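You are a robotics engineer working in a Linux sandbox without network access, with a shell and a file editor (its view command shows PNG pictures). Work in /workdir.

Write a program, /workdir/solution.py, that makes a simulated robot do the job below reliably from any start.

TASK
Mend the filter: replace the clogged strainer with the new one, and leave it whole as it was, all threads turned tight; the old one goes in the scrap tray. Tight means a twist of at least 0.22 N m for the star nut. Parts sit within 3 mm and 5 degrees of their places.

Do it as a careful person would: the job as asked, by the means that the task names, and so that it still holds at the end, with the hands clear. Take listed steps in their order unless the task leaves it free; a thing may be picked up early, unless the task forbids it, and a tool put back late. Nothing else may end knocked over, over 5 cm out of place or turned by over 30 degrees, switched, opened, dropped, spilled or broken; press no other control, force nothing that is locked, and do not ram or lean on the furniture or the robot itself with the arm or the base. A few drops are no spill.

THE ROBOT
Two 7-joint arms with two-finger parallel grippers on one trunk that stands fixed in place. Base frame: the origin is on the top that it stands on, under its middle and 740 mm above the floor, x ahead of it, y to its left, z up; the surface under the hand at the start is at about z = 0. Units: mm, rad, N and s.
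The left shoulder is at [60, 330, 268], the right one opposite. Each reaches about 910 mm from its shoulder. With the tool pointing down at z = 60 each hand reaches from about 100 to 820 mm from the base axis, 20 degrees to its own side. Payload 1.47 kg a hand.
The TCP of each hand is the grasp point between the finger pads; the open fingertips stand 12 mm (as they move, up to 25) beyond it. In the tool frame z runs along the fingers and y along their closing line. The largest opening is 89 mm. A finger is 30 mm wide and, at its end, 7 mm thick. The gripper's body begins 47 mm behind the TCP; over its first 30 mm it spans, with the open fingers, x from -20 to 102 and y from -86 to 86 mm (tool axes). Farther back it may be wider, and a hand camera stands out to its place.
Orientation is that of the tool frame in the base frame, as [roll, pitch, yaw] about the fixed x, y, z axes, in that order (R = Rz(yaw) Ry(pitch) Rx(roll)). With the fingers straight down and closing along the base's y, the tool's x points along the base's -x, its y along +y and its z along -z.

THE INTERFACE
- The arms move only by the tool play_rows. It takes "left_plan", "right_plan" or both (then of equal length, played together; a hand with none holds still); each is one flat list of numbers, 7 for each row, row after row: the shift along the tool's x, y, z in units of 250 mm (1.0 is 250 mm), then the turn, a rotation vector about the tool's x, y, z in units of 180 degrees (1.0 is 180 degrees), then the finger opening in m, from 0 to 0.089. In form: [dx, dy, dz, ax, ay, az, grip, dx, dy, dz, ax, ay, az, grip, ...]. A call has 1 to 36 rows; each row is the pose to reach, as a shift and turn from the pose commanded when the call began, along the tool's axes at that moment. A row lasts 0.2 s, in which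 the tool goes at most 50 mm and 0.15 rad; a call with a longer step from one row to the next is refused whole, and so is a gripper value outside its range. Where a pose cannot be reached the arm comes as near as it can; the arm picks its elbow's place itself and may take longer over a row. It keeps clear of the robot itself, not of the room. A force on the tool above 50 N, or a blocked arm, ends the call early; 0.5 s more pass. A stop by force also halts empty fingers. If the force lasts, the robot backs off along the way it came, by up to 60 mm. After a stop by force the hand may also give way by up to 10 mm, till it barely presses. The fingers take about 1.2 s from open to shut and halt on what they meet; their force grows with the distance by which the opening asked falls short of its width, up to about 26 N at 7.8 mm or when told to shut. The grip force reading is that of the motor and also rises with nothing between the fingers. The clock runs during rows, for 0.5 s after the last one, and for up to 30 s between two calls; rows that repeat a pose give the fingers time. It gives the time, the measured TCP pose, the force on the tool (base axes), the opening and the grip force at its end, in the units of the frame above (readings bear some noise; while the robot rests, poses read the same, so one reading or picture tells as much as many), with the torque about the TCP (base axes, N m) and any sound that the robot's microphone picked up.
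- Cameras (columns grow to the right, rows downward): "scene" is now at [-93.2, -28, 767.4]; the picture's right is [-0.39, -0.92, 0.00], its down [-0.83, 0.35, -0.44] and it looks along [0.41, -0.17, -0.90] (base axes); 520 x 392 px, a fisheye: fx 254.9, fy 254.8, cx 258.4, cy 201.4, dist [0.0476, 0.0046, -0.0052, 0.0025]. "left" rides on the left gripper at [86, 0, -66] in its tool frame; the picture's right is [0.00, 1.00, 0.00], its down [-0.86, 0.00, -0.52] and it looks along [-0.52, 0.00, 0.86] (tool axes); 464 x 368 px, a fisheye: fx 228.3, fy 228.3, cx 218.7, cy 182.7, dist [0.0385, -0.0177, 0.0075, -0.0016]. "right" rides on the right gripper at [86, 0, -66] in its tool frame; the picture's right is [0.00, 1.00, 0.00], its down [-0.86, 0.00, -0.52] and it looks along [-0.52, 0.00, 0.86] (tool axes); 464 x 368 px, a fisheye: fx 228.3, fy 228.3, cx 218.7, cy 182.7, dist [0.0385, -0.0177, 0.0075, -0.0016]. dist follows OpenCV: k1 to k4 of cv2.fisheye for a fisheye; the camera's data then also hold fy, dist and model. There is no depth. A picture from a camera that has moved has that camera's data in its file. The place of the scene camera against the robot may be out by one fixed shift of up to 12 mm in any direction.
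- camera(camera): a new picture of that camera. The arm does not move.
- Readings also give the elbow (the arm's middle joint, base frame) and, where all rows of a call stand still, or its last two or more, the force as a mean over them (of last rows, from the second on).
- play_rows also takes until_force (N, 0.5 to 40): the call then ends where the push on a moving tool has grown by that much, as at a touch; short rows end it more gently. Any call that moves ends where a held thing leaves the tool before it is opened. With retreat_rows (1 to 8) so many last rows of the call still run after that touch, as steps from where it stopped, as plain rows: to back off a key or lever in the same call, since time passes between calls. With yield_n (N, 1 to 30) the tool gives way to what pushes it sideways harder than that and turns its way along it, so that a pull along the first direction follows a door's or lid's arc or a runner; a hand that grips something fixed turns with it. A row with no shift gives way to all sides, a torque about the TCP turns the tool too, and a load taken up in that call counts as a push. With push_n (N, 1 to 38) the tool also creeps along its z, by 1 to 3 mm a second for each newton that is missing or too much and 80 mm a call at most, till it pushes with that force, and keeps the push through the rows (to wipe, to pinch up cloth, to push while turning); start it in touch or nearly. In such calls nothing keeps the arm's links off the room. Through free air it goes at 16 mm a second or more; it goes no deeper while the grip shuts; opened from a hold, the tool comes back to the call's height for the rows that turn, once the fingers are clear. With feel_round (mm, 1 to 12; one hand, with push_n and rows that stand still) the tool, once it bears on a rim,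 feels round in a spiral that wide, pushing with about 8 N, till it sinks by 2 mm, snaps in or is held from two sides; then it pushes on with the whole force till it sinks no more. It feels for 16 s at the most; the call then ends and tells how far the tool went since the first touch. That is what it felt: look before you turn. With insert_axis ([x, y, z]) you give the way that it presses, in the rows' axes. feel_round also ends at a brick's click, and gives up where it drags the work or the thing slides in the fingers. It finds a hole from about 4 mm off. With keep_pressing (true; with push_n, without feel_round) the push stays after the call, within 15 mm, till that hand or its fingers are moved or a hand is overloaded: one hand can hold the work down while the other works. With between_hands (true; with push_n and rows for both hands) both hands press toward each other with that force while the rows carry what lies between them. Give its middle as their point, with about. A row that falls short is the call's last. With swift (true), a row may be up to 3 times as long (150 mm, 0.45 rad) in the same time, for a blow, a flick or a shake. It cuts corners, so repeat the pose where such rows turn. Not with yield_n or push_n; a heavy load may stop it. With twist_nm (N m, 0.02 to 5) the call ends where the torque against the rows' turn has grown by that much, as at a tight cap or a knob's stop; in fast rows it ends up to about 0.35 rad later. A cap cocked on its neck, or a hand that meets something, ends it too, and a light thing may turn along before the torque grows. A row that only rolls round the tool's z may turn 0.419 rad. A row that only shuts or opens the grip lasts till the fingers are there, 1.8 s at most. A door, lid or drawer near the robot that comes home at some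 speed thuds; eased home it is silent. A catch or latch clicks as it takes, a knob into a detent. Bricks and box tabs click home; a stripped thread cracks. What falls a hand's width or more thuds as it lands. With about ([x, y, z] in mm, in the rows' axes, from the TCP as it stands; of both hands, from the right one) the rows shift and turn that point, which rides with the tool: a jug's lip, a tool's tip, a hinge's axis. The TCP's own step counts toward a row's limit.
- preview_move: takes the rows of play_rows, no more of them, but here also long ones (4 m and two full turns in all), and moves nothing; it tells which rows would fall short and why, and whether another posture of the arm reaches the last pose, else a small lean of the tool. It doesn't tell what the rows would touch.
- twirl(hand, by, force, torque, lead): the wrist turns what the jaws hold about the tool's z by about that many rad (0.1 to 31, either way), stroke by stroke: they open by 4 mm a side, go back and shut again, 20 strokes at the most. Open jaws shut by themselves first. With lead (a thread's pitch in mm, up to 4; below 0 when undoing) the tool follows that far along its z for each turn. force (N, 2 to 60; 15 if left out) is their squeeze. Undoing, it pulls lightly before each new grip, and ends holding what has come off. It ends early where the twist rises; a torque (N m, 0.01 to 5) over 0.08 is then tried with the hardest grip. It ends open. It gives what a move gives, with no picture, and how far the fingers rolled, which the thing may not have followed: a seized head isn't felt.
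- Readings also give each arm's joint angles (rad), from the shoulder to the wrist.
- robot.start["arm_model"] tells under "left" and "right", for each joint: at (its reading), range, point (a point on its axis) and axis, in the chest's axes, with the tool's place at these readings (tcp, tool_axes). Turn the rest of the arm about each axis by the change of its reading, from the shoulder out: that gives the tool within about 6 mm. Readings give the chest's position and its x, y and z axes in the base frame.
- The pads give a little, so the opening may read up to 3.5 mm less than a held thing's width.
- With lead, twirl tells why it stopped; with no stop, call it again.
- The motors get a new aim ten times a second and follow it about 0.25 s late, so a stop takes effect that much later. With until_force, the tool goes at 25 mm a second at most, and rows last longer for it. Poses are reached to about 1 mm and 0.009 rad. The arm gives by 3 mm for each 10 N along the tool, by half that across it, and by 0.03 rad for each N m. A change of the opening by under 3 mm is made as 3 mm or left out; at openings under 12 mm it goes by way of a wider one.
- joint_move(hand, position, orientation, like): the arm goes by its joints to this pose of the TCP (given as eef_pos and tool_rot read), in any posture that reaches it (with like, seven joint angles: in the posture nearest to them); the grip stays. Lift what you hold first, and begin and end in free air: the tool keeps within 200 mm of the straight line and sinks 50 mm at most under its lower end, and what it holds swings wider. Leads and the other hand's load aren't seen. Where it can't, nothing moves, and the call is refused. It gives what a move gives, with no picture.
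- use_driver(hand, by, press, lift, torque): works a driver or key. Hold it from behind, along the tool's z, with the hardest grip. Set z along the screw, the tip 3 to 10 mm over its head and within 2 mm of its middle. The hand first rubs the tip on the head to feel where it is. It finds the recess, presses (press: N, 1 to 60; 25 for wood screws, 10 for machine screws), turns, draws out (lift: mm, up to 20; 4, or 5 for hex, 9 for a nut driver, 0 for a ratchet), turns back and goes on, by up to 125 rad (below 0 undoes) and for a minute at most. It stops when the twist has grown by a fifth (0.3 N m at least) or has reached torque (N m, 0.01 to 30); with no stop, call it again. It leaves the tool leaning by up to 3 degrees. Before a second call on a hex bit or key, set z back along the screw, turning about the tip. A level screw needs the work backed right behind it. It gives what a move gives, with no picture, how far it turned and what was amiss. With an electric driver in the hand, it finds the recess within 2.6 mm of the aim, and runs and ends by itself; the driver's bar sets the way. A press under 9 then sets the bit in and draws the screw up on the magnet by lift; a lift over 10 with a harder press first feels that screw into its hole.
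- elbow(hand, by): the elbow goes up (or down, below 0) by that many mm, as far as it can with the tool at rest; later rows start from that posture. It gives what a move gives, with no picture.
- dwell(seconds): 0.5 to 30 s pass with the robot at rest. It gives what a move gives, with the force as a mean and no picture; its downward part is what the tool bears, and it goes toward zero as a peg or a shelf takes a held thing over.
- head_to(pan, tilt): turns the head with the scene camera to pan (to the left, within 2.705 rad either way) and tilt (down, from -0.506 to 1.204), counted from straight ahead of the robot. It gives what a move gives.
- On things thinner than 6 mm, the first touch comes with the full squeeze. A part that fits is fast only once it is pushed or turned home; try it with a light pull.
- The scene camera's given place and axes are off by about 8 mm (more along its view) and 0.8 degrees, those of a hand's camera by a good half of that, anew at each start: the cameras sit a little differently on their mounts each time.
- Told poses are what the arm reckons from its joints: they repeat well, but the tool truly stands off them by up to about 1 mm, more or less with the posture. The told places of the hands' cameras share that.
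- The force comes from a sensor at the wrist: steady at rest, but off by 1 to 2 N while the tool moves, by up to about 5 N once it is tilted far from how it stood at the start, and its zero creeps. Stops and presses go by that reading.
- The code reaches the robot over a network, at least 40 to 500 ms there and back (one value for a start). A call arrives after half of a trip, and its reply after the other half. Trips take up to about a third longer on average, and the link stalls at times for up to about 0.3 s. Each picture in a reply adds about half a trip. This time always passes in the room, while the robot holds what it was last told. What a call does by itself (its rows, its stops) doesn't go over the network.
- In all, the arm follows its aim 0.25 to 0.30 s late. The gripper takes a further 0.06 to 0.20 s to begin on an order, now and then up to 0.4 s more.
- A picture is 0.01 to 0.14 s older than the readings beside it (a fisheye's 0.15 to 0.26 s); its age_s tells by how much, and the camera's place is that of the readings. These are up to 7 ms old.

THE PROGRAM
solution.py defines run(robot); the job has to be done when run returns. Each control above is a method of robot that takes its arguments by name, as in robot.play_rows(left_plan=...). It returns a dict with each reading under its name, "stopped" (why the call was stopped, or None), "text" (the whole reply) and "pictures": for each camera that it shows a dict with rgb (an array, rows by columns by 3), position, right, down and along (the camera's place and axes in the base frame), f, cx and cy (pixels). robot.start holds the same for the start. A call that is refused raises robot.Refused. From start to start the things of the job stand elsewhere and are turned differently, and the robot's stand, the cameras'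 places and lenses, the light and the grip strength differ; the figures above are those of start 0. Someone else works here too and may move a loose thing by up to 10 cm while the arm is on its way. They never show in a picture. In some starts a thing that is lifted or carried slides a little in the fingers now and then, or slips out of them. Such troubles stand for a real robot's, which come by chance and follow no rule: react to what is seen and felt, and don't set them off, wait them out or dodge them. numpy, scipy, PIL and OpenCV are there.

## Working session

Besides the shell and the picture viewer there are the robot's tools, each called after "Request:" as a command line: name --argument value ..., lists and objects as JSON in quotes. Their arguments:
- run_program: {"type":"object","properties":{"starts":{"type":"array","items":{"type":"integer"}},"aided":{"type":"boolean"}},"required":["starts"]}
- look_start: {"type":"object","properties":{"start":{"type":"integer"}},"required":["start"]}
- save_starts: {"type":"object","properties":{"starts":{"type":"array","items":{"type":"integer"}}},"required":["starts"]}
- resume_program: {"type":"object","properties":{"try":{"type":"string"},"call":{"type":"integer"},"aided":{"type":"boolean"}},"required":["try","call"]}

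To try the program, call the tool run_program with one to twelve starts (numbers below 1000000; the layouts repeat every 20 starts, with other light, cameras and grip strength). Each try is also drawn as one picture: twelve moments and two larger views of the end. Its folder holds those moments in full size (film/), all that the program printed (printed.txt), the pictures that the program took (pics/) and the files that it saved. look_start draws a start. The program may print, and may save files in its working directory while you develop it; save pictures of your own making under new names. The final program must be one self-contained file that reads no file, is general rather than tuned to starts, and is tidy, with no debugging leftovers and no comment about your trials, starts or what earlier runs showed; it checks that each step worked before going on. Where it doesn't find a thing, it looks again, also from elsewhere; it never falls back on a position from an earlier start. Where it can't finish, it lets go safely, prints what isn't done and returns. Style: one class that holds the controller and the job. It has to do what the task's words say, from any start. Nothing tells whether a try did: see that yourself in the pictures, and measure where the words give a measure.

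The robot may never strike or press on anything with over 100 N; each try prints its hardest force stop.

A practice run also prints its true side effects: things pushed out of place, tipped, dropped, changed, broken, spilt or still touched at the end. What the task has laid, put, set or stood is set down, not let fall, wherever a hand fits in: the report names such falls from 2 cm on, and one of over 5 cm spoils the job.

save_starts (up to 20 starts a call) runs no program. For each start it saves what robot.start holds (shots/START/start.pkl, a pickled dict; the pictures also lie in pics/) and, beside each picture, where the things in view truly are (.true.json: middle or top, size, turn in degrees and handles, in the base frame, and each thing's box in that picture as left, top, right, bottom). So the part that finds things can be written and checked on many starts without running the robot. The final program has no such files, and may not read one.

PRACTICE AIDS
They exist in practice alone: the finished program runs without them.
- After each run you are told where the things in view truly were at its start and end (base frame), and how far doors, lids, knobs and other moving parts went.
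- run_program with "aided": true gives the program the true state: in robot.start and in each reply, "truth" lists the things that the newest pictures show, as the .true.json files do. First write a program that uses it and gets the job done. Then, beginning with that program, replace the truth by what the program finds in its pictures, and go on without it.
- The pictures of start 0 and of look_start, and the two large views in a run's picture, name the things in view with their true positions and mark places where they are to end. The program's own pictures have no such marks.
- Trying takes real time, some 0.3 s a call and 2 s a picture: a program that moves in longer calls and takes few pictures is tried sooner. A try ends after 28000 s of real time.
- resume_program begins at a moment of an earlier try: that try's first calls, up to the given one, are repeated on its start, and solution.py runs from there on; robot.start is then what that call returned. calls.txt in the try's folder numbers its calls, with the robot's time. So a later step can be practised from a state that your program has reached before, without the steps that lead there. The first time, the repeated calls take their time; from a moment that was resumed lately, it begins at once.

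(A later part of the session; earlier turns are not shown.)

Request:
run_program --starts '[3,4,5,6,7,8,9,10,11,12]' --aided true

```text
start 3: the program ran to its end; ended at 635 s after 320 calls; force stops 0; side effects: none; picture: runs/024_start3/film.png
truly, at the start (base frame, mm): strainer middle [228.0, 285.0, 36.0], turned -179.0 degrees; filter dome middle [290.0, 200.0, 85.0], turned -90.0 degrees; star nut middle [290.0, 200.0, 139.0], turned -90.0 degrees; clogged strainer middle [290.0, 200.0, 76.0], turned -90.0 degrees; scrap top [320.0, -160.0, 4.0], turned -90.0 degrees; leaflet middle [490.0, 242.0, 133.0], turned -81.0 degrees; scrap tray middle [320.0, -160.0, 18.0], turned -90.0 degrees
truly, at the end (base frame, mm): strainer middle [289.0, 200.0, 76.0], turned 142.0 degrees; filter dome middle [290.0, 200.0, 85.0], turned -89.0 degrees; star nut middle [290.0, 200.0, 139.0], turned 153.0 degrees; clogged strainer middle [323.0, -160.0, 40.0], turned -90.0 degrees; scrap top [320.0, -160.0, 4.0], turned -90.0 degrees; leaflet middle [490.0, 242.0, 133.0], turned -81.0 degrees; scrap tray middle [320.0, -160.0, 18.0], turned -90.0 degrees

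start 4: the program ran to its end; ended at 648 s after 373 calls; force stops 0; side effects: none; picture: runs/024_start4/film.png
truly, at the start (base frame, mm): strainer middle [151.0, 225.0, 36.0], turned 145.0 degrees; filter dome middle [290.0, 50.0, 85.0], turned -90.0 degrees; star nut middle [290.0, 50.0, 139.0], turned -90.0 degrees; clogged strainer middle [290.0, 50.0, 76.0], turned -90.0 degrees; scrap top [320.0, -310.0, 4.0], turned -90.0 degrees; leaflet middle [532.0, 19.0, 133.0], turned -74.0 degrees
truly, at the end (base frame, mm): strainer middle [287.0, -144.0, 19.0], turned -152.0 degrees; filter dome middle [359.0, -109.0, 45.0], turned -90.0 degrees; star nut middle [159.0, 10.0, 9.0], turned 174.0 degrees; clogged strainer middle [326.0, -322.0, 40.0], turned -134.0 degrees; scrap top [320.0, -310.0, 4.0], turned -90.0 degrees; leaflet middle [532.0, 19.0, 133.0], turned -74.0 degrees; scrap tray middle [320.0, -310.0, 18.0], turned -90.0 degrees; parts tub middle [600.0, 500.0, 35.0], turned -3.0 degrees
missing)
    ~~~~~~~~~~~^^^^^^^^^
  File "solution.py", line 1197, in search
    if s.searches > 14: raise KeyError('searches')
                        ^^^^^^^^^^^^^^^^^^^^^^^^^^
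KeyError: 'searches'

start 5: the program ran to its end; ended at 566 s after 320 calls; force stops 0; side effects: none; picture: runs/024_start5/film.png
truly, at the start (base frame, mm): strainer middle [185.0, 99.0, 36.0], turned -51.0 degrees; filter dome middle [240.0, 200.0, 85.0], turned -90.0 degrees; star nut middle [240.0, 200.0, 139.0], turned -90.0 degrees; clogged strainer middle [240.0, 200.0, 76.0], turned -90.0 degrees; scrap top [270.0, -160.0, 4.0], turned -90.0 degrees; leaflet middle [425.0, 229.0, 133.0], turned -84.0 degrees; scrap tray middle [270.0, -160.0, 18.0], turned -90.0 degrees; parts tub middle [550.0, 650.0, 35.0], turned -3.0 degrees
truly, at the end (base frame, mm): strainer middle [240.0, 200.0, 76.0], turned -49.0 degrees; filter dome middle [240.0, 200.0, 85.0], turned -90.0 degrees; star nut middle [240.0, 200.0, 139.0], turned 156.0 degrees; clogged strainer middle [273.0, -141.0, 40.0], turned -94.0 degrees; scrap top [270.0, -160.0, 4.0], turned -90.0 degrees; leaflet middle [425.0, 229.0, 133.0], turned -84.0 degrees; scrap tray middle [270.0, -160.0, 18.0], turned -90.0 degrees

start 6: the program ran to its end; ended at 1460 s after 620 calls; force stops 0; side effects: none; picture: runs/024_start6/film.png
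truly, at the start (base frame, mm): strainer middle [370.0, 62.0, 36.0], turned -60.0 degrees; filter dome middle [290.0, 100.0, 85.0], turned -90.0 degrees; star nut middle [290.0, 100.0, 139.0], turned -90.0 degrees; clogged strainer middle [290.0, 100.0, 76.0], turned -90.0 degrees; scrap top [320.0, -260.0, 4.0], turned -90.0 degrees; scrap tray middle [320.0, -260.0, 18.0], turned -90.0 degrees; leaflet middle [551.0, 172.0, 133.0], turned -85.0 degrees
truly, at the end (base frame, mm): strainer middle [290.0, 99.0, 76.0], turned 180.0 degrees; filter dome middle [289.0, 100.0, 85.0], turned -90.0 degrees; star nut middle [279.0, 99.0, 146.0], turned 148.0 degrees; clogged strainer middle [323.0, -256.0, 40.0], turned -157.0 degrees; scrap top [320.0, -260.0, 4.0], turned -90.0 degrees; scrap tray middle [320.0, -260.0, 18.0], turned -90.0 degrees; leaflet middle [551.0, 172.0, 133.0], turned -85.0 degrees
seconds)
                    ~~~~~~~~~~~~~~~~^^^^^^^^^^^^^^^^^
  File "solution.py", line 1112, in call
    if s.n > CAP: raise KeyError('cap')
                  ^^^^^^^^^^^^^^^^^^^^^
KeyError: 'cap'

start 7: the program ran to its end; ended at 663 s after 400 calls; force stops 0; side effects: none; picture: runs/024_start7/film.png
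truly, at the start (base frame, mm): strainer middle [254.0, 355.0, 36.0], turned 79.0 degrees; filter dome middle [240.0, 200.0, 85.0], turned -90.0 degrees; star nut middle [240.0, 200.0, 139.0], turned -90.0 degrees; clogged strainer middle [240.0, 200.0, 76.0], turned -90.0 degrees; scrap top [270.0, -160.0, 4.0], turned -90.0 degrees; leaflet middle [448.0, 191.0, 133.0], turned -81.0 degrees; parts tub middle [550.0, 650.0, 35.0], turned -3.0 degrees
truly, at the end (base frame, mm): strainer middle [240.0, 200.0, 76.0], turned 47.0 degrees; filter dome middle [240.0, 199.0, 85.0], turned 0.0 degrees; star nut middle [240.0, 200.0, 139.0], turned 164.0 degrees; clogged strainer middle [269.0, -163.0, 40.0], turned -90.0 degrees; scrap top [270.0, -160.0, 4.0], turned -90.0 degrees; leaflet middle [448.0, 191.0, 133.0], turned -81.0 degrees; scrap tray middle [270.0, -160.0, 18.0], turned -90.0 degrees

start 8: the program ran to its end; ended at 595 s after 323 calls; force stops 0; side effects: none; picture: runs/024_start8/film.png
truly, at the start (base frame, mm): strainer middle [247.0, 309.0, 36.0], turned 20.0 degrees; filter dome middle [290.0, 50.0, 85.0], turned -90.0 degrees; star nut middle [290.0, 50.0, 139.0], turned -90.0 degrees; clogged strainer middle [290.0, 50.0, 76.0], turned -90.0 degrees; scrap top [320.0, -310.0, 4.0], turned -90.0 degrees; leaflet middle [546.0, -2.0, 133.0], turned -80.0 degrees; scrap tray middle [320.0, -310.0, 18.0], turned -90.0 degrees
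truly, at the end (base frame, mm): strainer middle [290.0, 50.0, 76.0], turned 4.0 degrees; filter dome middle [289.0, 50.0, 85.0], turned -90.0 degrees; star nut middle [290.0, 50.0, 139.0], turned 130.0 degrees; clogged strainer middle [328.0, -309.0, 40.0], turned -99.0 degrees; scrap top [320.0, -310.0, 4.0], turned -90.0 degrees; scrap tray middle [320.0, -310.0, 18.0], turned -90.0 degrees; parts tub middle [600.0, 500.0, 35.0], turned -3.0 degrees

start 9: the program ran to its end; ended at 999 s after 445 calls; force stops 0; side effects: none; picture: runs/024_start9/film.png
truly, at the start (base frame, mm): strainer middle [319.0, 186.0, 36.0], turned -100.0 degrees; filter dome middle [290.0, 50.0, 85.0], turned -90.0 degrees; star nut middle [290.0, 50.0, 139.0], turned -90.0 degrees; clogged strainer middle [290.0, 50.0, 76.0], turned -90.0 degrees; scrap top [320.0, -310.0, 4.0], turned -90.0 degrees; leaflet middle [542.0, -53.0, 133.0], turned -98.0 degrees; scrap tray middle [320.0, -310.0, 18.0], turned -90.0 degrees
truly, at the end (base frame, mm): strainer middle [289.0, 50.0, 76.0], turned -101.0 degrees; filter dome middle [254.0, -55.0, 28.0], turned -109.0 degrees; star nut middle [160.0, 10.0, 9.0], turned 113.0 degrees; clogged strainer middle [328.0, -315.0, 40.0], turned -110.0 degrees; scrap top [320.0, -310.0, 4.0], turned -90.0 degrees; leaflet middle [547.0, -55.0, 133.0], turned -98.0 degrees; scrap tray middle [320.0, -310.0, 18.0], turned -90.0 degrees; parts tub middle [600.0, 500.0, 35.0], turned -3.0 degrees
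missing)
    ~~~~~~~~~~~^^^^^^^^^
  File "solution.py", line 1197, in search
    if s.searches > 14: raise KeyError('searches')
                        ^^^^^^^^^^^^^^^^^^^^^^^^^^
KeyError: 'searches'

start 10: the program ran to its end; ended at 575 s after 315 calls; force stops 0; side effects: none; picture: runs/024_start10/film.png
truly, at the start (base frame, mm): strainer middle [155.0, 61.0, 36.0], turned -73.0 degrees; filter dome middle [240.0, 50.0, 85.0], turned -90.0 degrees; star nut middle [240.0, 50.0, 139.0], turned -90.0 degrees; clogged strainer middle [240.0, 50.0, 76.0], turned -90.0 degrees; scrap top [270.0, -310.0, 4.0], turned -90.0 degrees; leaflet middle [483.0, 124.0, 133.0], turned -109.0 degrees; scrap tray middle [270.0, -310.0, 18.0], turned -90.0 degrees
truly, at the end (base frame, mm): strainer middle [240.0, 50.0, 76.0], turned -74.0 degrees; filter dome middle [240.0, 50.0, 85.0], turned -90.0 degrees; star nut middle [240.0, 50.0, 139.0], turned 153.0 degrees; clogged strainer middle [269.0, -299.0, 40.0], turned -104.0 degrees; scrap top [270.0, -310.0, 4.0], turned -90.0 degrees; scrap tray middle [270.0, -310.0, 18.0], turned -90.0 degrees; parts tub middle [550.0, 500.0, 35.0], turned -3.0 degrees

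start 11: the program ran to its end; ended at 583 s after 329 calls; force stops 0; side effects: none; picture: runs/024_start11/film.png
truly, at the start (base frame, mm): strainer middle [146.0, 191.0, 36.0], turned -104.0 degrees; filter dome middle [290.0, 50.0, 85.0], turned -90.0 degrees; star nut middle [290.0, 50.0, 139.0], turned -90.0 degrees; clogged strainer middle [290.0, 50.0, 76.0], turned -90.0 degrees; scrap top [320.0, -310.0, 4.0], turned -90.0 degrees; leaflet middle [533.0, 103.0, 133.0], turned -107.0 degrees; scrap tray middle [320.0, -310.0, 18.0], turned -90.0 degrees
truly, at the end (base frame, mm): strainer middle [290.0, 50.0, 76.0], turned -104.0 degrees; filter dome middle [289.0, 50.0, 85.0], turned -90.0 degrees; star nut middle [290.0, 50.0, 139.0], turned 154.0 degrees; clogged strainer middle [327.0, -322.0, 40.0], turned -112.0 degrees; scrap top [320.0, -310.0, 4.0], turned -90.0 degrees; scrap tray middle [320.0, -310.0, 18.0], turned -90.0 degrees; parts tub middle [600.0, 500.0, 35.0], turned -3.0 degrees

start 12: the program ran to its end; ended at 711 s after 411 calls; force stops 0; side effects: none; picture: runs/024_start12/film.png
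truly, at the start (base frame, mm): strainer middle [339.0, 140.0, 36.0], turned -100.0 degrees; filter dome middle [290.0, 50.0, 85.0], turned -90.0 degrees; star nut middle [290.0, 50.0, 139.0], turned -90.0 degrees; clogged strainer middle [290.0, 50.0, 76.0], turned -90.0 degrees; scrap top [320.0, -310.0, 4.0], turned -90.0 degrees; leaflet middle [582.0, 134.0, 133.0], turned -84.0 degrees; scrap tray middle [320.0, -310.0, 18.0], turned -90.0 degrees
truly, at the end (base frame, mm): strainer middle [290.0, 50.0, 76.0], turned -105.0 degrees; filter dome middle [291.0, 50.0, 85.0], turned -105.0 degrees; star nut middle [290.0, 50.0, 139.0], turned 93.0 degrees; clogged strainer middle [330.0, -314.0, 40.0], turned -109.0 degrees; scrap top [320.0, -310.0, 4.0], turned -90.0 degrees; scrap tray middle [320.0, -310.0, 18.0], turned -90.0 degrees; parts tub middle [600.0, 500.0, 35.0], turned -3.0 degrees
```

```bash
cd /workdir; ls runs | tail -12 | tr '\n' ' '; echo; for n in 3 4 5 6 7 8 9 10 11 12; do echo "== $n"; grep -h "Trying\|left the tool\|heard\|wring\|Gave\|mended\|HAND OVER\|not clear" runs/024_start$n/log.txt | sed 's/  */ /g' | cut -c1-130 | uniq -c | head -12; done
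```

```text
023_start5 023_start6 024_start10 024_start11 024_start12 024_start3 024_start4 024_start5 024_start6 024_start7 024_start8 024_start9 
== 3
      1 #314 t=623 wring 0.345 23 (290 200 139 t0 y173) (290 200 139 t0 y153) 26.2
      1 The filter is mended.
== 4
      1  #211 t=326.4 stopped: stopped in row 4 (right hand): the held thing left the tool; the commanded pose is now the measured one | h
      1 Trying again: the new strainer slipped out of the fingers.
      1 #248 t=406 HAND OVER
      1  #296 t=480.6 stopped: stopped in row 3 (left hand): the held thing left the tool; the commanded pose is now the measured one | 
      1 Trying again: the new strainer slipped out of the fingers.
      3 Trying again: no hand can get at the new strainer.
== 5
      1 #314 t=555 wring 0.367 20 (240 200 139 t0 y174) (240 200 139 t0 y156) 23.8
      1 The filter is mended.
== 6
     10 Trying again: no hand can get at the star nut.
== 7
      1  #109 t=192.8 stopped: stopped in row 23 (left hand): the held thing left the tool; the commanded pose is now the measured one | h
      1 Trying again: the star nut slipped out of the fingers.
      1  #227 t=360.3 stopped: stopped in row 3 (left hand): the held thing left the tool; the commanded pose is now the measured one | 
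      1 Trying again: the dome slipped out of the fingers.
      1 #254 t=410 HAND OVER
      1 #394 t=653 wring 0.511 20 (240 200 139 t0 y173) (240 200 139 t0 y164) 28.2
      1 The filter is mended.
== 8
      1 #317 t=583 wring 0.416 20 (290 50 139 t0 y148) (290 50 139 t0 y130) 24.7
      1 The filter is mended.
== 9
      1  #225 t=397.8 stopped: stopped in row 4 (left hand): the held thing left the tool; the commanded pose is now the measured one | he
      1 Trying again: the dome slipped out of the fingers.
      1 #324 t=662 HAND OVER
      1  #343 t=707.6 stopped: stopped in row 4 (right hand): the held thing left the tool; the commanded pose is now the measured one | h
      1 Trying again: the dome slipped out of the fingers.
      5 Trying again: no hand can get at the dome.
== 10
      1 #309 t=564 wring 0.396 20 (240 50 139 t0 y172) (240 50 139 t0 y154) 21.9
      1 The filter is mended.
== 11
      1 #323 t=572 wring 0.382 20 (290 50 139 t0 y167) (290 50 139 t0 y154) 27.6
      1 The filter is mended.
== 12
      1  #240 t=393.2 stopped: stopped in row 3 (left hand): the held thing left the tool; the commanded pose is now the measured one | 
      1 Trying again: the dome slipped out of the fingers.
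      1 #405 t=700 wring 0.409 20 (290 50 139 t0 y112) (290 50 139 t0 y93) 24.8
      1 The filter is mended.
```

```bash
cd /workdir && cat src/0_head.py src/1_move.py
```

```text
"""Mend the glue filter: swap the clogged strainer for the new one and close the filter up tight.

Lengths are in mm, angles in rad, forces in N. A part's pose is a 4 x 4 matrix whose origin is the middle of its
top face and whose z runs up its axis. A hand's aim is [x, y, z, yaw, lean, bank], with the yaw unwrapped.
"""
from types import SimpleNamespace as Record

import cv2
import numpy as np
from scipy.optimize import least_squares
from scipy.spatial.transform import Rotation

SIDE = {'left': 1, 'right': -1}
DOWN = np.diag([-1.0, 1.0, -1.0])
WIDE = 89.0
ROD_TOP = 141.0
TRAY_FLOOR = 4.0
PITCH = 1.25
TIGHT = 0.22
STROKE = 4.0
POSTURE = [1.1, -0.5, -0.4, 2.0, -0.2, 1.6, -2.4]
MEETING = np.array([350.0, 0, 345])
UP = np.array([0, 0, 1.0, 0, 0, 0])

# The map of the bench: its cells' size and the lines of their middles.
CELL = 5
MAP_X, MAP_Y = np.arange(-100, 700, CELL), np.arange(-650, 650, CELL)

# How far a fitted pose may shift along and tilt about its axes: standing, fallen, and between the fingers.
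STANDING, FALLEN, HELD = (10, 10, 0.2, 0.002, 0.002), (5, 5, 5, 0.1, 0.1), (0.15, 1, 10, 0.01, 0.3)

# How a part rests, which is also the face of it that looks up.
UPRIGHT, LYING, INVERTED = 1, 0, -1

# How the colour changes outward across a rim.
ANY, LIGHTER, DARKER, WARMER, COOLER = (0, 0, 0), (0.6,) * 3, (-0.6,) * 3, (0.7, 0, -0.7), (-0.7, 0, 0.7)

# seat: height of the top on the filter. grasp, brim: how far beyond an end the TCP is, alone and when two hands hold.
# rims: radius, level, lobe height, face that shows it, shown from the side, colour change.
# wall: radius and two levels of the plain side. marks, for each way to rest: colour, weight, radius, level.
PARTS = {
    'nut': Record(
        name='star nut', radius=20, height=18, seat=148, grasp=9, brim=16.5, wall=None,
        rims=[(6.3, 0, 0, UPRIGHT, False, DARKER), (4, 0, 0, UPRIGHT, False, LIGHTER),
              (18.5, 0, 1.5, UPRIGHT, True, ANY), (18.5, -16.5, 1.5, INVERTED, True, LIGHTER)],
        marks={UPRIGHT: [('light', 1, 5.2, 0), ('light', -1, 11, 0), ('bench', -0.5, 12, 0), ('grey', 0.2, 12, 0)],
               LYING: [('dark', 0.2, 19, -4), ('dark', 0.2, 19, -14), ('ground', -0.5, 19, -9), ('ground', 0.5, 28, -9)],
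               INVERTED: [('dark', 0.4, 13, -17), ('ground', -0.5, 13, -17), ('ground', 0.5, 30, -17),
                          ('light', -1.5, 5.2, -18), ('light', 1.5, 12, -17)]}),
    'dome': Record(
        name='dome', radius=28, height=90, seat=130, grasp=-8, brim=-6, wall=(27.6, -32, -85),
        rims=[(27.7, 0, 0, UPRIGHT, True, ANY), (4.6, -0.3, 0, UPRIGHT, False, ANY), (27.8, -12, 0, INVERTED, True, ANY),
              (9.6, -12.3, 0, INVERTED, False, ANY), (28, -90, 0, INVERTED, True, ANY)],
        marks={UPRIGHT: [('grey', 0.5, 12, 0), ('grey', 0.5, 23, 0), ('grey', -0.3, 35, 0), ('blue', -1, 16, 0)],
               LYING: [('grey', 0.4, 28, -6), ('grey', 0.3, 27, -45), ('grey', 0.3, 27, -80), ('grey', -0.5, 36, -45)],
               INVERTED: [('grey', 0.6, 17, -12), ('grey', 0.4, 17, -90), ('grey', -0.3, 35, -90)]}),
    'new': Record(
        name='new strainer', radius=19, height=72, seat=112, grasp=0, brim=-2, wall=(18, -30, -60),
        rims=[(19, 0, 0, UPRIGHT, True, WARMER), (9.5, -1.5, 0, UPRIGHT, False, ANY), (19, -8, 0, LYING, True, WARMER),
              (18.5, -64, 0, LYING, True, COOLER), (19, -72, 0, INVERTED, True, WARMER)],
        marks={UPRIGHT: [('blue', 1, 15, 0), ('blue', -0.5, 28, 0)],
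               LYING: [('blue', 0.5, 19, -4), ('blue', 0.5, 19, -68), ('blue', -0.5, 18, -36)]}),
    'old': Record(
        name='clogged strainer', radius=19, height=72, seat=112, grasp=0, brim=-2, wall=(18, -30, -60),
        rims=[(19, 0, 0, UPRIGHT, True, ANY), (9.5, -1.5, 0, UPRIGHT, False, ANY), (19, -8, 0, LYING, True, ANY),
              (18.5, -64, 0, LYING, True, COOLER), (19, -72, 0, INVERTED, True, ANY)],
        marks={UPRIGHT: [('grey', 0.4, 15, 0), ('brass', 0.8, 12, -75)],
               LYING: [('grey', 0.3, 19, -4), ('grey', 0.3, 19, -68), ('brass', 0.6, 18, -52)]}),
}
FILTER = Record(marks={UPRIGHT: [('dark', 1, 12, 0), ('grey', 1, 42, -142), ('bench', 1, 100, -148)]})


class FilterMender:
    """The controller of both arms and the job that they do."""

    def __init__(self, robot):
        self.robot = robot
        self.readings = robot.start
        self.aim = {hand: self.measured(hand, 0) for hand in SIDE}
        self.grip = {hand: WIDE for hand in SIDE}
        self.mount = {camera: np.zeros(6) for camera in ('scene', *SIDE)}
        self.bare = np.zeros((len(MAP_X), len(MAP_Y), 2), bool)
        self.axis = {}
        self.seats = {}
        self.places = {}
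        self.last_seen = {}
        self.tray = None
        self.main = 'left'
        self.held = None

    # ---------------------------------------------------------------- moving

    @classmethod
    def tool(cls, aim):
        """The tool's pose at one aim or at many."""
        aim = np.asarray(aim, float)
        pose = cls.pose(aim[..., :3])
        pose[..., :3, :3] = Rotation.from_euler('ZXY', aim[..., [3, 5, 4]] * [1, 1, -1]).as_matrix() @ DOWN
        return pose

    def measured(self, hand, near_yaw):
        turn = Rotation.from_euler('xyz', self.readings[hand + '_tool_rot']).as_matrix() @ DOWN
        angles = Rotation.from_matrix(turn).as_euler('ZXY')[[0, 2, 1]] * [1, -1, 1]
        angles[0] += 2 * np.pi * round((near_yaw - angles[0]) / (2 * np.pi))
        return np.append(self.readings[hand + '_eef_pos'], angles)

    def actual(self, hand):
        return self.measured(hand, self.aim[hand][3])

    def force(self, hand):
        return np.array(self.readings.get(hand + '_mean force', self.readings[hand + '_force']))

    def plan(self, hand, aims, grips):
        """The rows that take a hand through these aims."""
        steps = np.linalg.inv(self.tool(self.aim[hand])) @ self.tool(aims)
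        turns = Rotation.from_matrix(steps[:, :3, :3]).as_rotvec()
        for before, turn in zip(turns, turns[1:]):
            if np.linalg.norm(turn - before) > np.pi:
                turn *= 1 - 2 * np.pi / np.linalg.norm(turn)
        rows = np.column_stack([steps[:, :3, 3] / 250, turns / np.pi, np.broadcast_to(grips, len(aims)) / 1000])
        return {hand + '_plan': rows.ravel().tolist()}

    def play(self, hand, aims, grips=None, **limits):
        """Take a hand through the aims. True if it got to the last one, False if a given limit stopped it."""
        aims = np.array(aims)
        grips = np.broadcast_to(self.grip[hand] if grips is None else grips, len(aims))
        for first in range(0, len(aims), 36):
            start, rows = self.aim[hand], aims[first:first + 36]
            self.readings = self.robot.play_rows(**self.plan(hand, rows, grips[first:first + 36]), **limits)
            self.aim[hand], self.grip[hand] = rows[-1].copy(), grips[first + len(rows) - 1]
            actual = self.measured(hand, (start[3] + rows[-1, 3]) / 2)
            miss = abs(actual - rows[-1])
            if self.readings['stopped'] or miss[:3].max() > 6 or miss[3:].max() > 0.08:
                way = (rows[-1] - start)[:3]
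                self.aim[hand] = actual
                if 'until_force' in limits and way.any() and miss[3:].max() < 0.03:
                    self.aim[hand] = start + (rows[-1] - start) * ((actual - start)[:3] @ way) / (way @ way)
                self.check_hold(hand)
                if limits:
                    return False
                raise InterruptedError(f"the {hand} hand was stopped: {self.readings['stopped'] or 'out of reach'}")
            self.check_hold(hand)
        return True

    def check_hold(self, hand):
        if self.held and self.held.hand == hand:
            left = 'left the' in (self.readings['stopped'] or '')
            if left or self.readings[hand + '_finger_gap'] < 12:
                part, self.held = self.held.part, None
                self.last_seen[part] = self.actual(hand)[:2]
                raise InterruptedError(f'the {PARTS[part].name} slipped out of the fingers')

    @staticmethod
    def line(start, goal, step=45):
        """Aims along a straight move, each within a row's reach of the one before."""
        change = abs(goal - start)
        count = max(np.linalg.norm(change[:3]) / step, change[3:].sum() / (0.14 if change[:2].any() else 0.13), 1)
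        return np.linspace(start, goal, int(np.ceil(count)) + 1)[1:]

    def move(self, hand, goal, step=45, **limits):
        return self.play(hand, self.line(self.aim[hand], goal, step), **limits)

    def rise(self, hand, by, step=45, **limits):
        return self.move(hand, self.aim[hand] + by * UP, step, **limits)

    def set_grip(self, hand, opening):
        self.play(hand, [self.aim[hand]] * 2, opening)

    def rest(self, seconds=0.5):
        self.readings = self.robot.dwell(seconds=seconds)

    @staticmethod
    def polar(hand, place):
        """Distance and heading of one place or many from a hand's shoulder."""
        x, y = place[..., 0] - 60, place[..., 1] - 330 * SIDE[hand]
        return np.hypot(x, y), np.arctan2(y, x)

    def facing(self, hand, place):
        """The aim at a place with the camera toward the robot, as far as the wrist's range lets it be."""
        yaw = SIDE[hand] * max(0, SIDE[hand] * self.polar(hand, np.asarray(place))[1] + 0.4)
        return np.array([*place, yaw, 0, 0], float)

    def route(self, hand, goal):
        """The legs of a way to the goal: up, across above all that stands there and round the shoulder, and down."""
        start = self.aim[hand]
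        across = np.linspace(start, goal, 200)
        distance, heading = self.polar(hand, across)
        bulge = np.maximum(min(distance[0], distance[-1], 250) - distance, 0)
        across[:, :2] += bulge[:, None] * np.column_stack([np.cos(heading), np.sin(heading)])
        lowest = (across[::8, 2] - self.clearance(across[::8], self.hull(hand), self.relief(15))).max() + 10
        across[:, 2] = np.linspace(max(start[2], lowest), max(goal[2], lowest), len(across))
        steps = abs(np.diff(across, axis=0))
        rows = np.append(0, np.maximum(np.linalg.norm(steps[:, :3], axis=1) / 45, steps[:, 3:].sum(1) / 0.14).cumsum())
        marks = np.linspace(0, rows[-1], int(rows[-1]) + 2)[1:]
        legs = [np.column_stack([np.interp(marks, rows, column) for column in across.T])]
        if across[0, 2] > start[2] + 1:
            legs.insert(0, self.line(start, across[0]))
        if across[-1, 2] > goal[2] + 1:
            legs.append(self.line(across[-1], goal))
        else:
            legs[-1][-1] = goal
        return legs

    def reaches(self, hand, goal, *further):
        """Whether a hand can travel to the goal and go on through the further aims, with the other hand away."""
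        self.make_way(hand)
        aims = np.vstack(self.route(hand, goal))
        aims = np.vstack([aims[::-1][::max(3, len(aims) // 30 + 1)][::-1], *further])
        try:
            return 'fall short' not in self.robot.preview_move(**self.plan(hand, aims, self.grip[hand]))['text']
        except self.robot.Refused:
            return False

    def travel(self, hand, goal, opening=None):
        """Go to an aim through free air, after sending the other hand out of the way."""
        self.make_way(hand)
        self.follow(hand, goal, opening)

    def follow(self, hand, goal, opening=None):
        for leg in self.route(hand, goal):
            self.play(hand, leg, opening)
            self.aim[hand] += 0.3 * (self.actual(hand) - self.aim[hand])

    @staticmethod
    def other(hand):
        return 'left' if hand == 'right' else 'right'

    def make_way(self, hand):
        self.withdraw(self.other(hand))

    def home(self, hand):
        return self.facing(hand, (300, 450 * SIDE[hand], 340))

    def is_home(self, hand):
        return np.linalg.norm((self.home(hand) - self.aim[hand])[:3]) < 20

    def withdraw(self, hand):
        if not self.is_home(hand):
            self.follow(hand, self.home(hand), WIDE)

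    def unwind(self, hand):
        """Take a hand home by its joints, into the posture that the unwrapped yaws count from."""
        self.rise(hand, 400 - self.aim[hand][2])
        self.aim[hand] = self.home(hand) + 60 * UP
        turn = Rotation.from_matrix(self.tool(self.aim[hand])[:3, :3]).as_euler('xyz')
        self.readings = self.robot.joint_move(
            hand=hand, position=self.aim[hand][:3].tolist(), orientation=turn.tolist(), like=POSTURE)
        self.move(hand, self.home(hand))

    # ---------------------------------------------------------------- room to move

    def note_bench(self, view):
        """Mark the cells of the map, on the bench and a little above it, that this view shows to be empty."""
        bench = cv2.erode(view.colours['bench'] * (view.rgb.mean(2) > 35), np.ones((3, 3), np.uint8))
        seen = self.sample(bench, self.project(view, self.grid(MAP_X, MAP_Y, [0, 22])))
        self.bare |= seen.reshape(self.bare.shape) > 0.8

    def relief(self, margin, without=None):
        """Heights over the map, widened by a margin. What isn't known is taken to rise steeply from its edge."""
        x, y = np.meshgrid(MAP_X, MAP_Y, indexing='ij')

        def within(place, radius):
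            return np.hypot(x - place[0], y - place[1]) <= radius

        if not self.axis:
            return np.full(x.shape, 270.0)
        covered = cv2.medianBlur((~self.bare.all(2)).astype(np.uint8), 3)
        heights = np.minimum(2.8 * CELL * cv2.distanceTransform(covered, cv2.DIST_L2, 5), 270).astype(float)
        axis = self.axis[self.main]
        heights[within(axis, 95) & (covered > 0)] = 38
        heights[within(axis, 40)] = 46
        if self.tray is not None:
            heights[self.tray_depth(x, y) > -25] = 0
            heights[abs(self.tray_depth(x, y) - 4) < 5] = 36
        for part, pose in self.places.items():
            if not within(axis, 95)[within(pose[:3, 3], CELL)].any():
                heights[within(pose[:3, 3], PARTS[part].radius + 25) & (heights < 75)] = 0
        for part, pose in self.places.items():
            shape = PARTS[part]
            for point in self.carry(pose, np.outer(np.linspace(0, 1, 6), [0, 0, -shape.height])) * (part != without):
                top = point[2] + shape.radius * np.hypot(*pose[:2, 2])
                heights = np.maximum(heights, top * within(point, shape.radius) * (part != without))
        if without is None or self.where(without) != 'filter':
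            heights = np.maximum(heights, ROD_TOP * within(axis, 7))
        size = 2 * round(margin / CELL) + 1
        return cv2.dilate(heights, cv2.getStructuringElement(cv2.MORPH_ELLIPSE, (size, size)))

    @staticmethod
    def boxes(opening):
        """Opposite corners of boxes round the gripper's camera, body, links and fingers, in the tool's frame."""
        half = opening / 2
        side = np.array([[(40, 0, -137), (105, 50, -47)], [(-40, 0, -137), (40, half + 42, -47)],
                         [(-18, half, -47), (18, half + 36, -14)], [(-15, half, -14), (15, half + 9, 24)]])
        return np.vstack([side, side * [1, -1, 1]])

    def hull(self, hand, opening=None):
        """Points of the gripper and of what it holds, in the tool's frame."""
        held = self.held if self.held and self.held.hand == hand else None
        points = np.vstack([self.grid(*map(np.linspace, one, other, (abs(other - one) / (13, 13, 45)).astype(int) + 2))
                            for one, other in self.boxes(opening or self.readings[hand + '_finger_gap'])])
        if held:
            shape = PARTS[held.part]
            rings = [self.ring(radius, level) for radius in (8, shape.radius) for level in (0, 2 - shape.height)]
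            points = np.vstack([points, self.carry(held.pose, np.vstack(rings))])
        return points

    def clearance(self, aims, hull, heights):
        """How far the hull stays above the heights at one aim or at each of many."""
        points = self.carry(self.tool(aims), hull)
        return (points[..., 2] - heights[self.cell(points)]).min(-1)

    @staticmethod
    def cell(points):
        return tuple(np.clip(np.rint((points[..., i] - line[0]) / CELL).astype(int), 0, len(line) - 1)
                     for i, line in enumerate((MAP_X, MAP_Y)))

    def choose(self, options, hull, without, lift):
        """The cheapest of the (cost, hand, aim) options that has room and that the arm reaches from above."""
        aims = np.array([aim for _, _, aim in options])
        tight, easy, roomy = (self.clearance(aims, hull, self.relief(margin, without)) for margin in (0, 5, 20))
        costs = np.array([cost for cost, _, _ in options]) + 8 * (easy < 0.5) + 2 * (roomy < 0.5)
        for index in np.argsort(costs):
            _, hand, aim = options[index]
            turned = SIDE[hand] * (aim[3] - self.polar(hand, aim)[1])
            if tight[index] > 0.5 and 0.2 < turned < 2 * np.pi - 0.4:
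                if self.reaches(hand, aim + lift * UP, aim + lift / 2 * UP, aim, aim - 8 * UP):
                    return hand, aim
        return None, None
```

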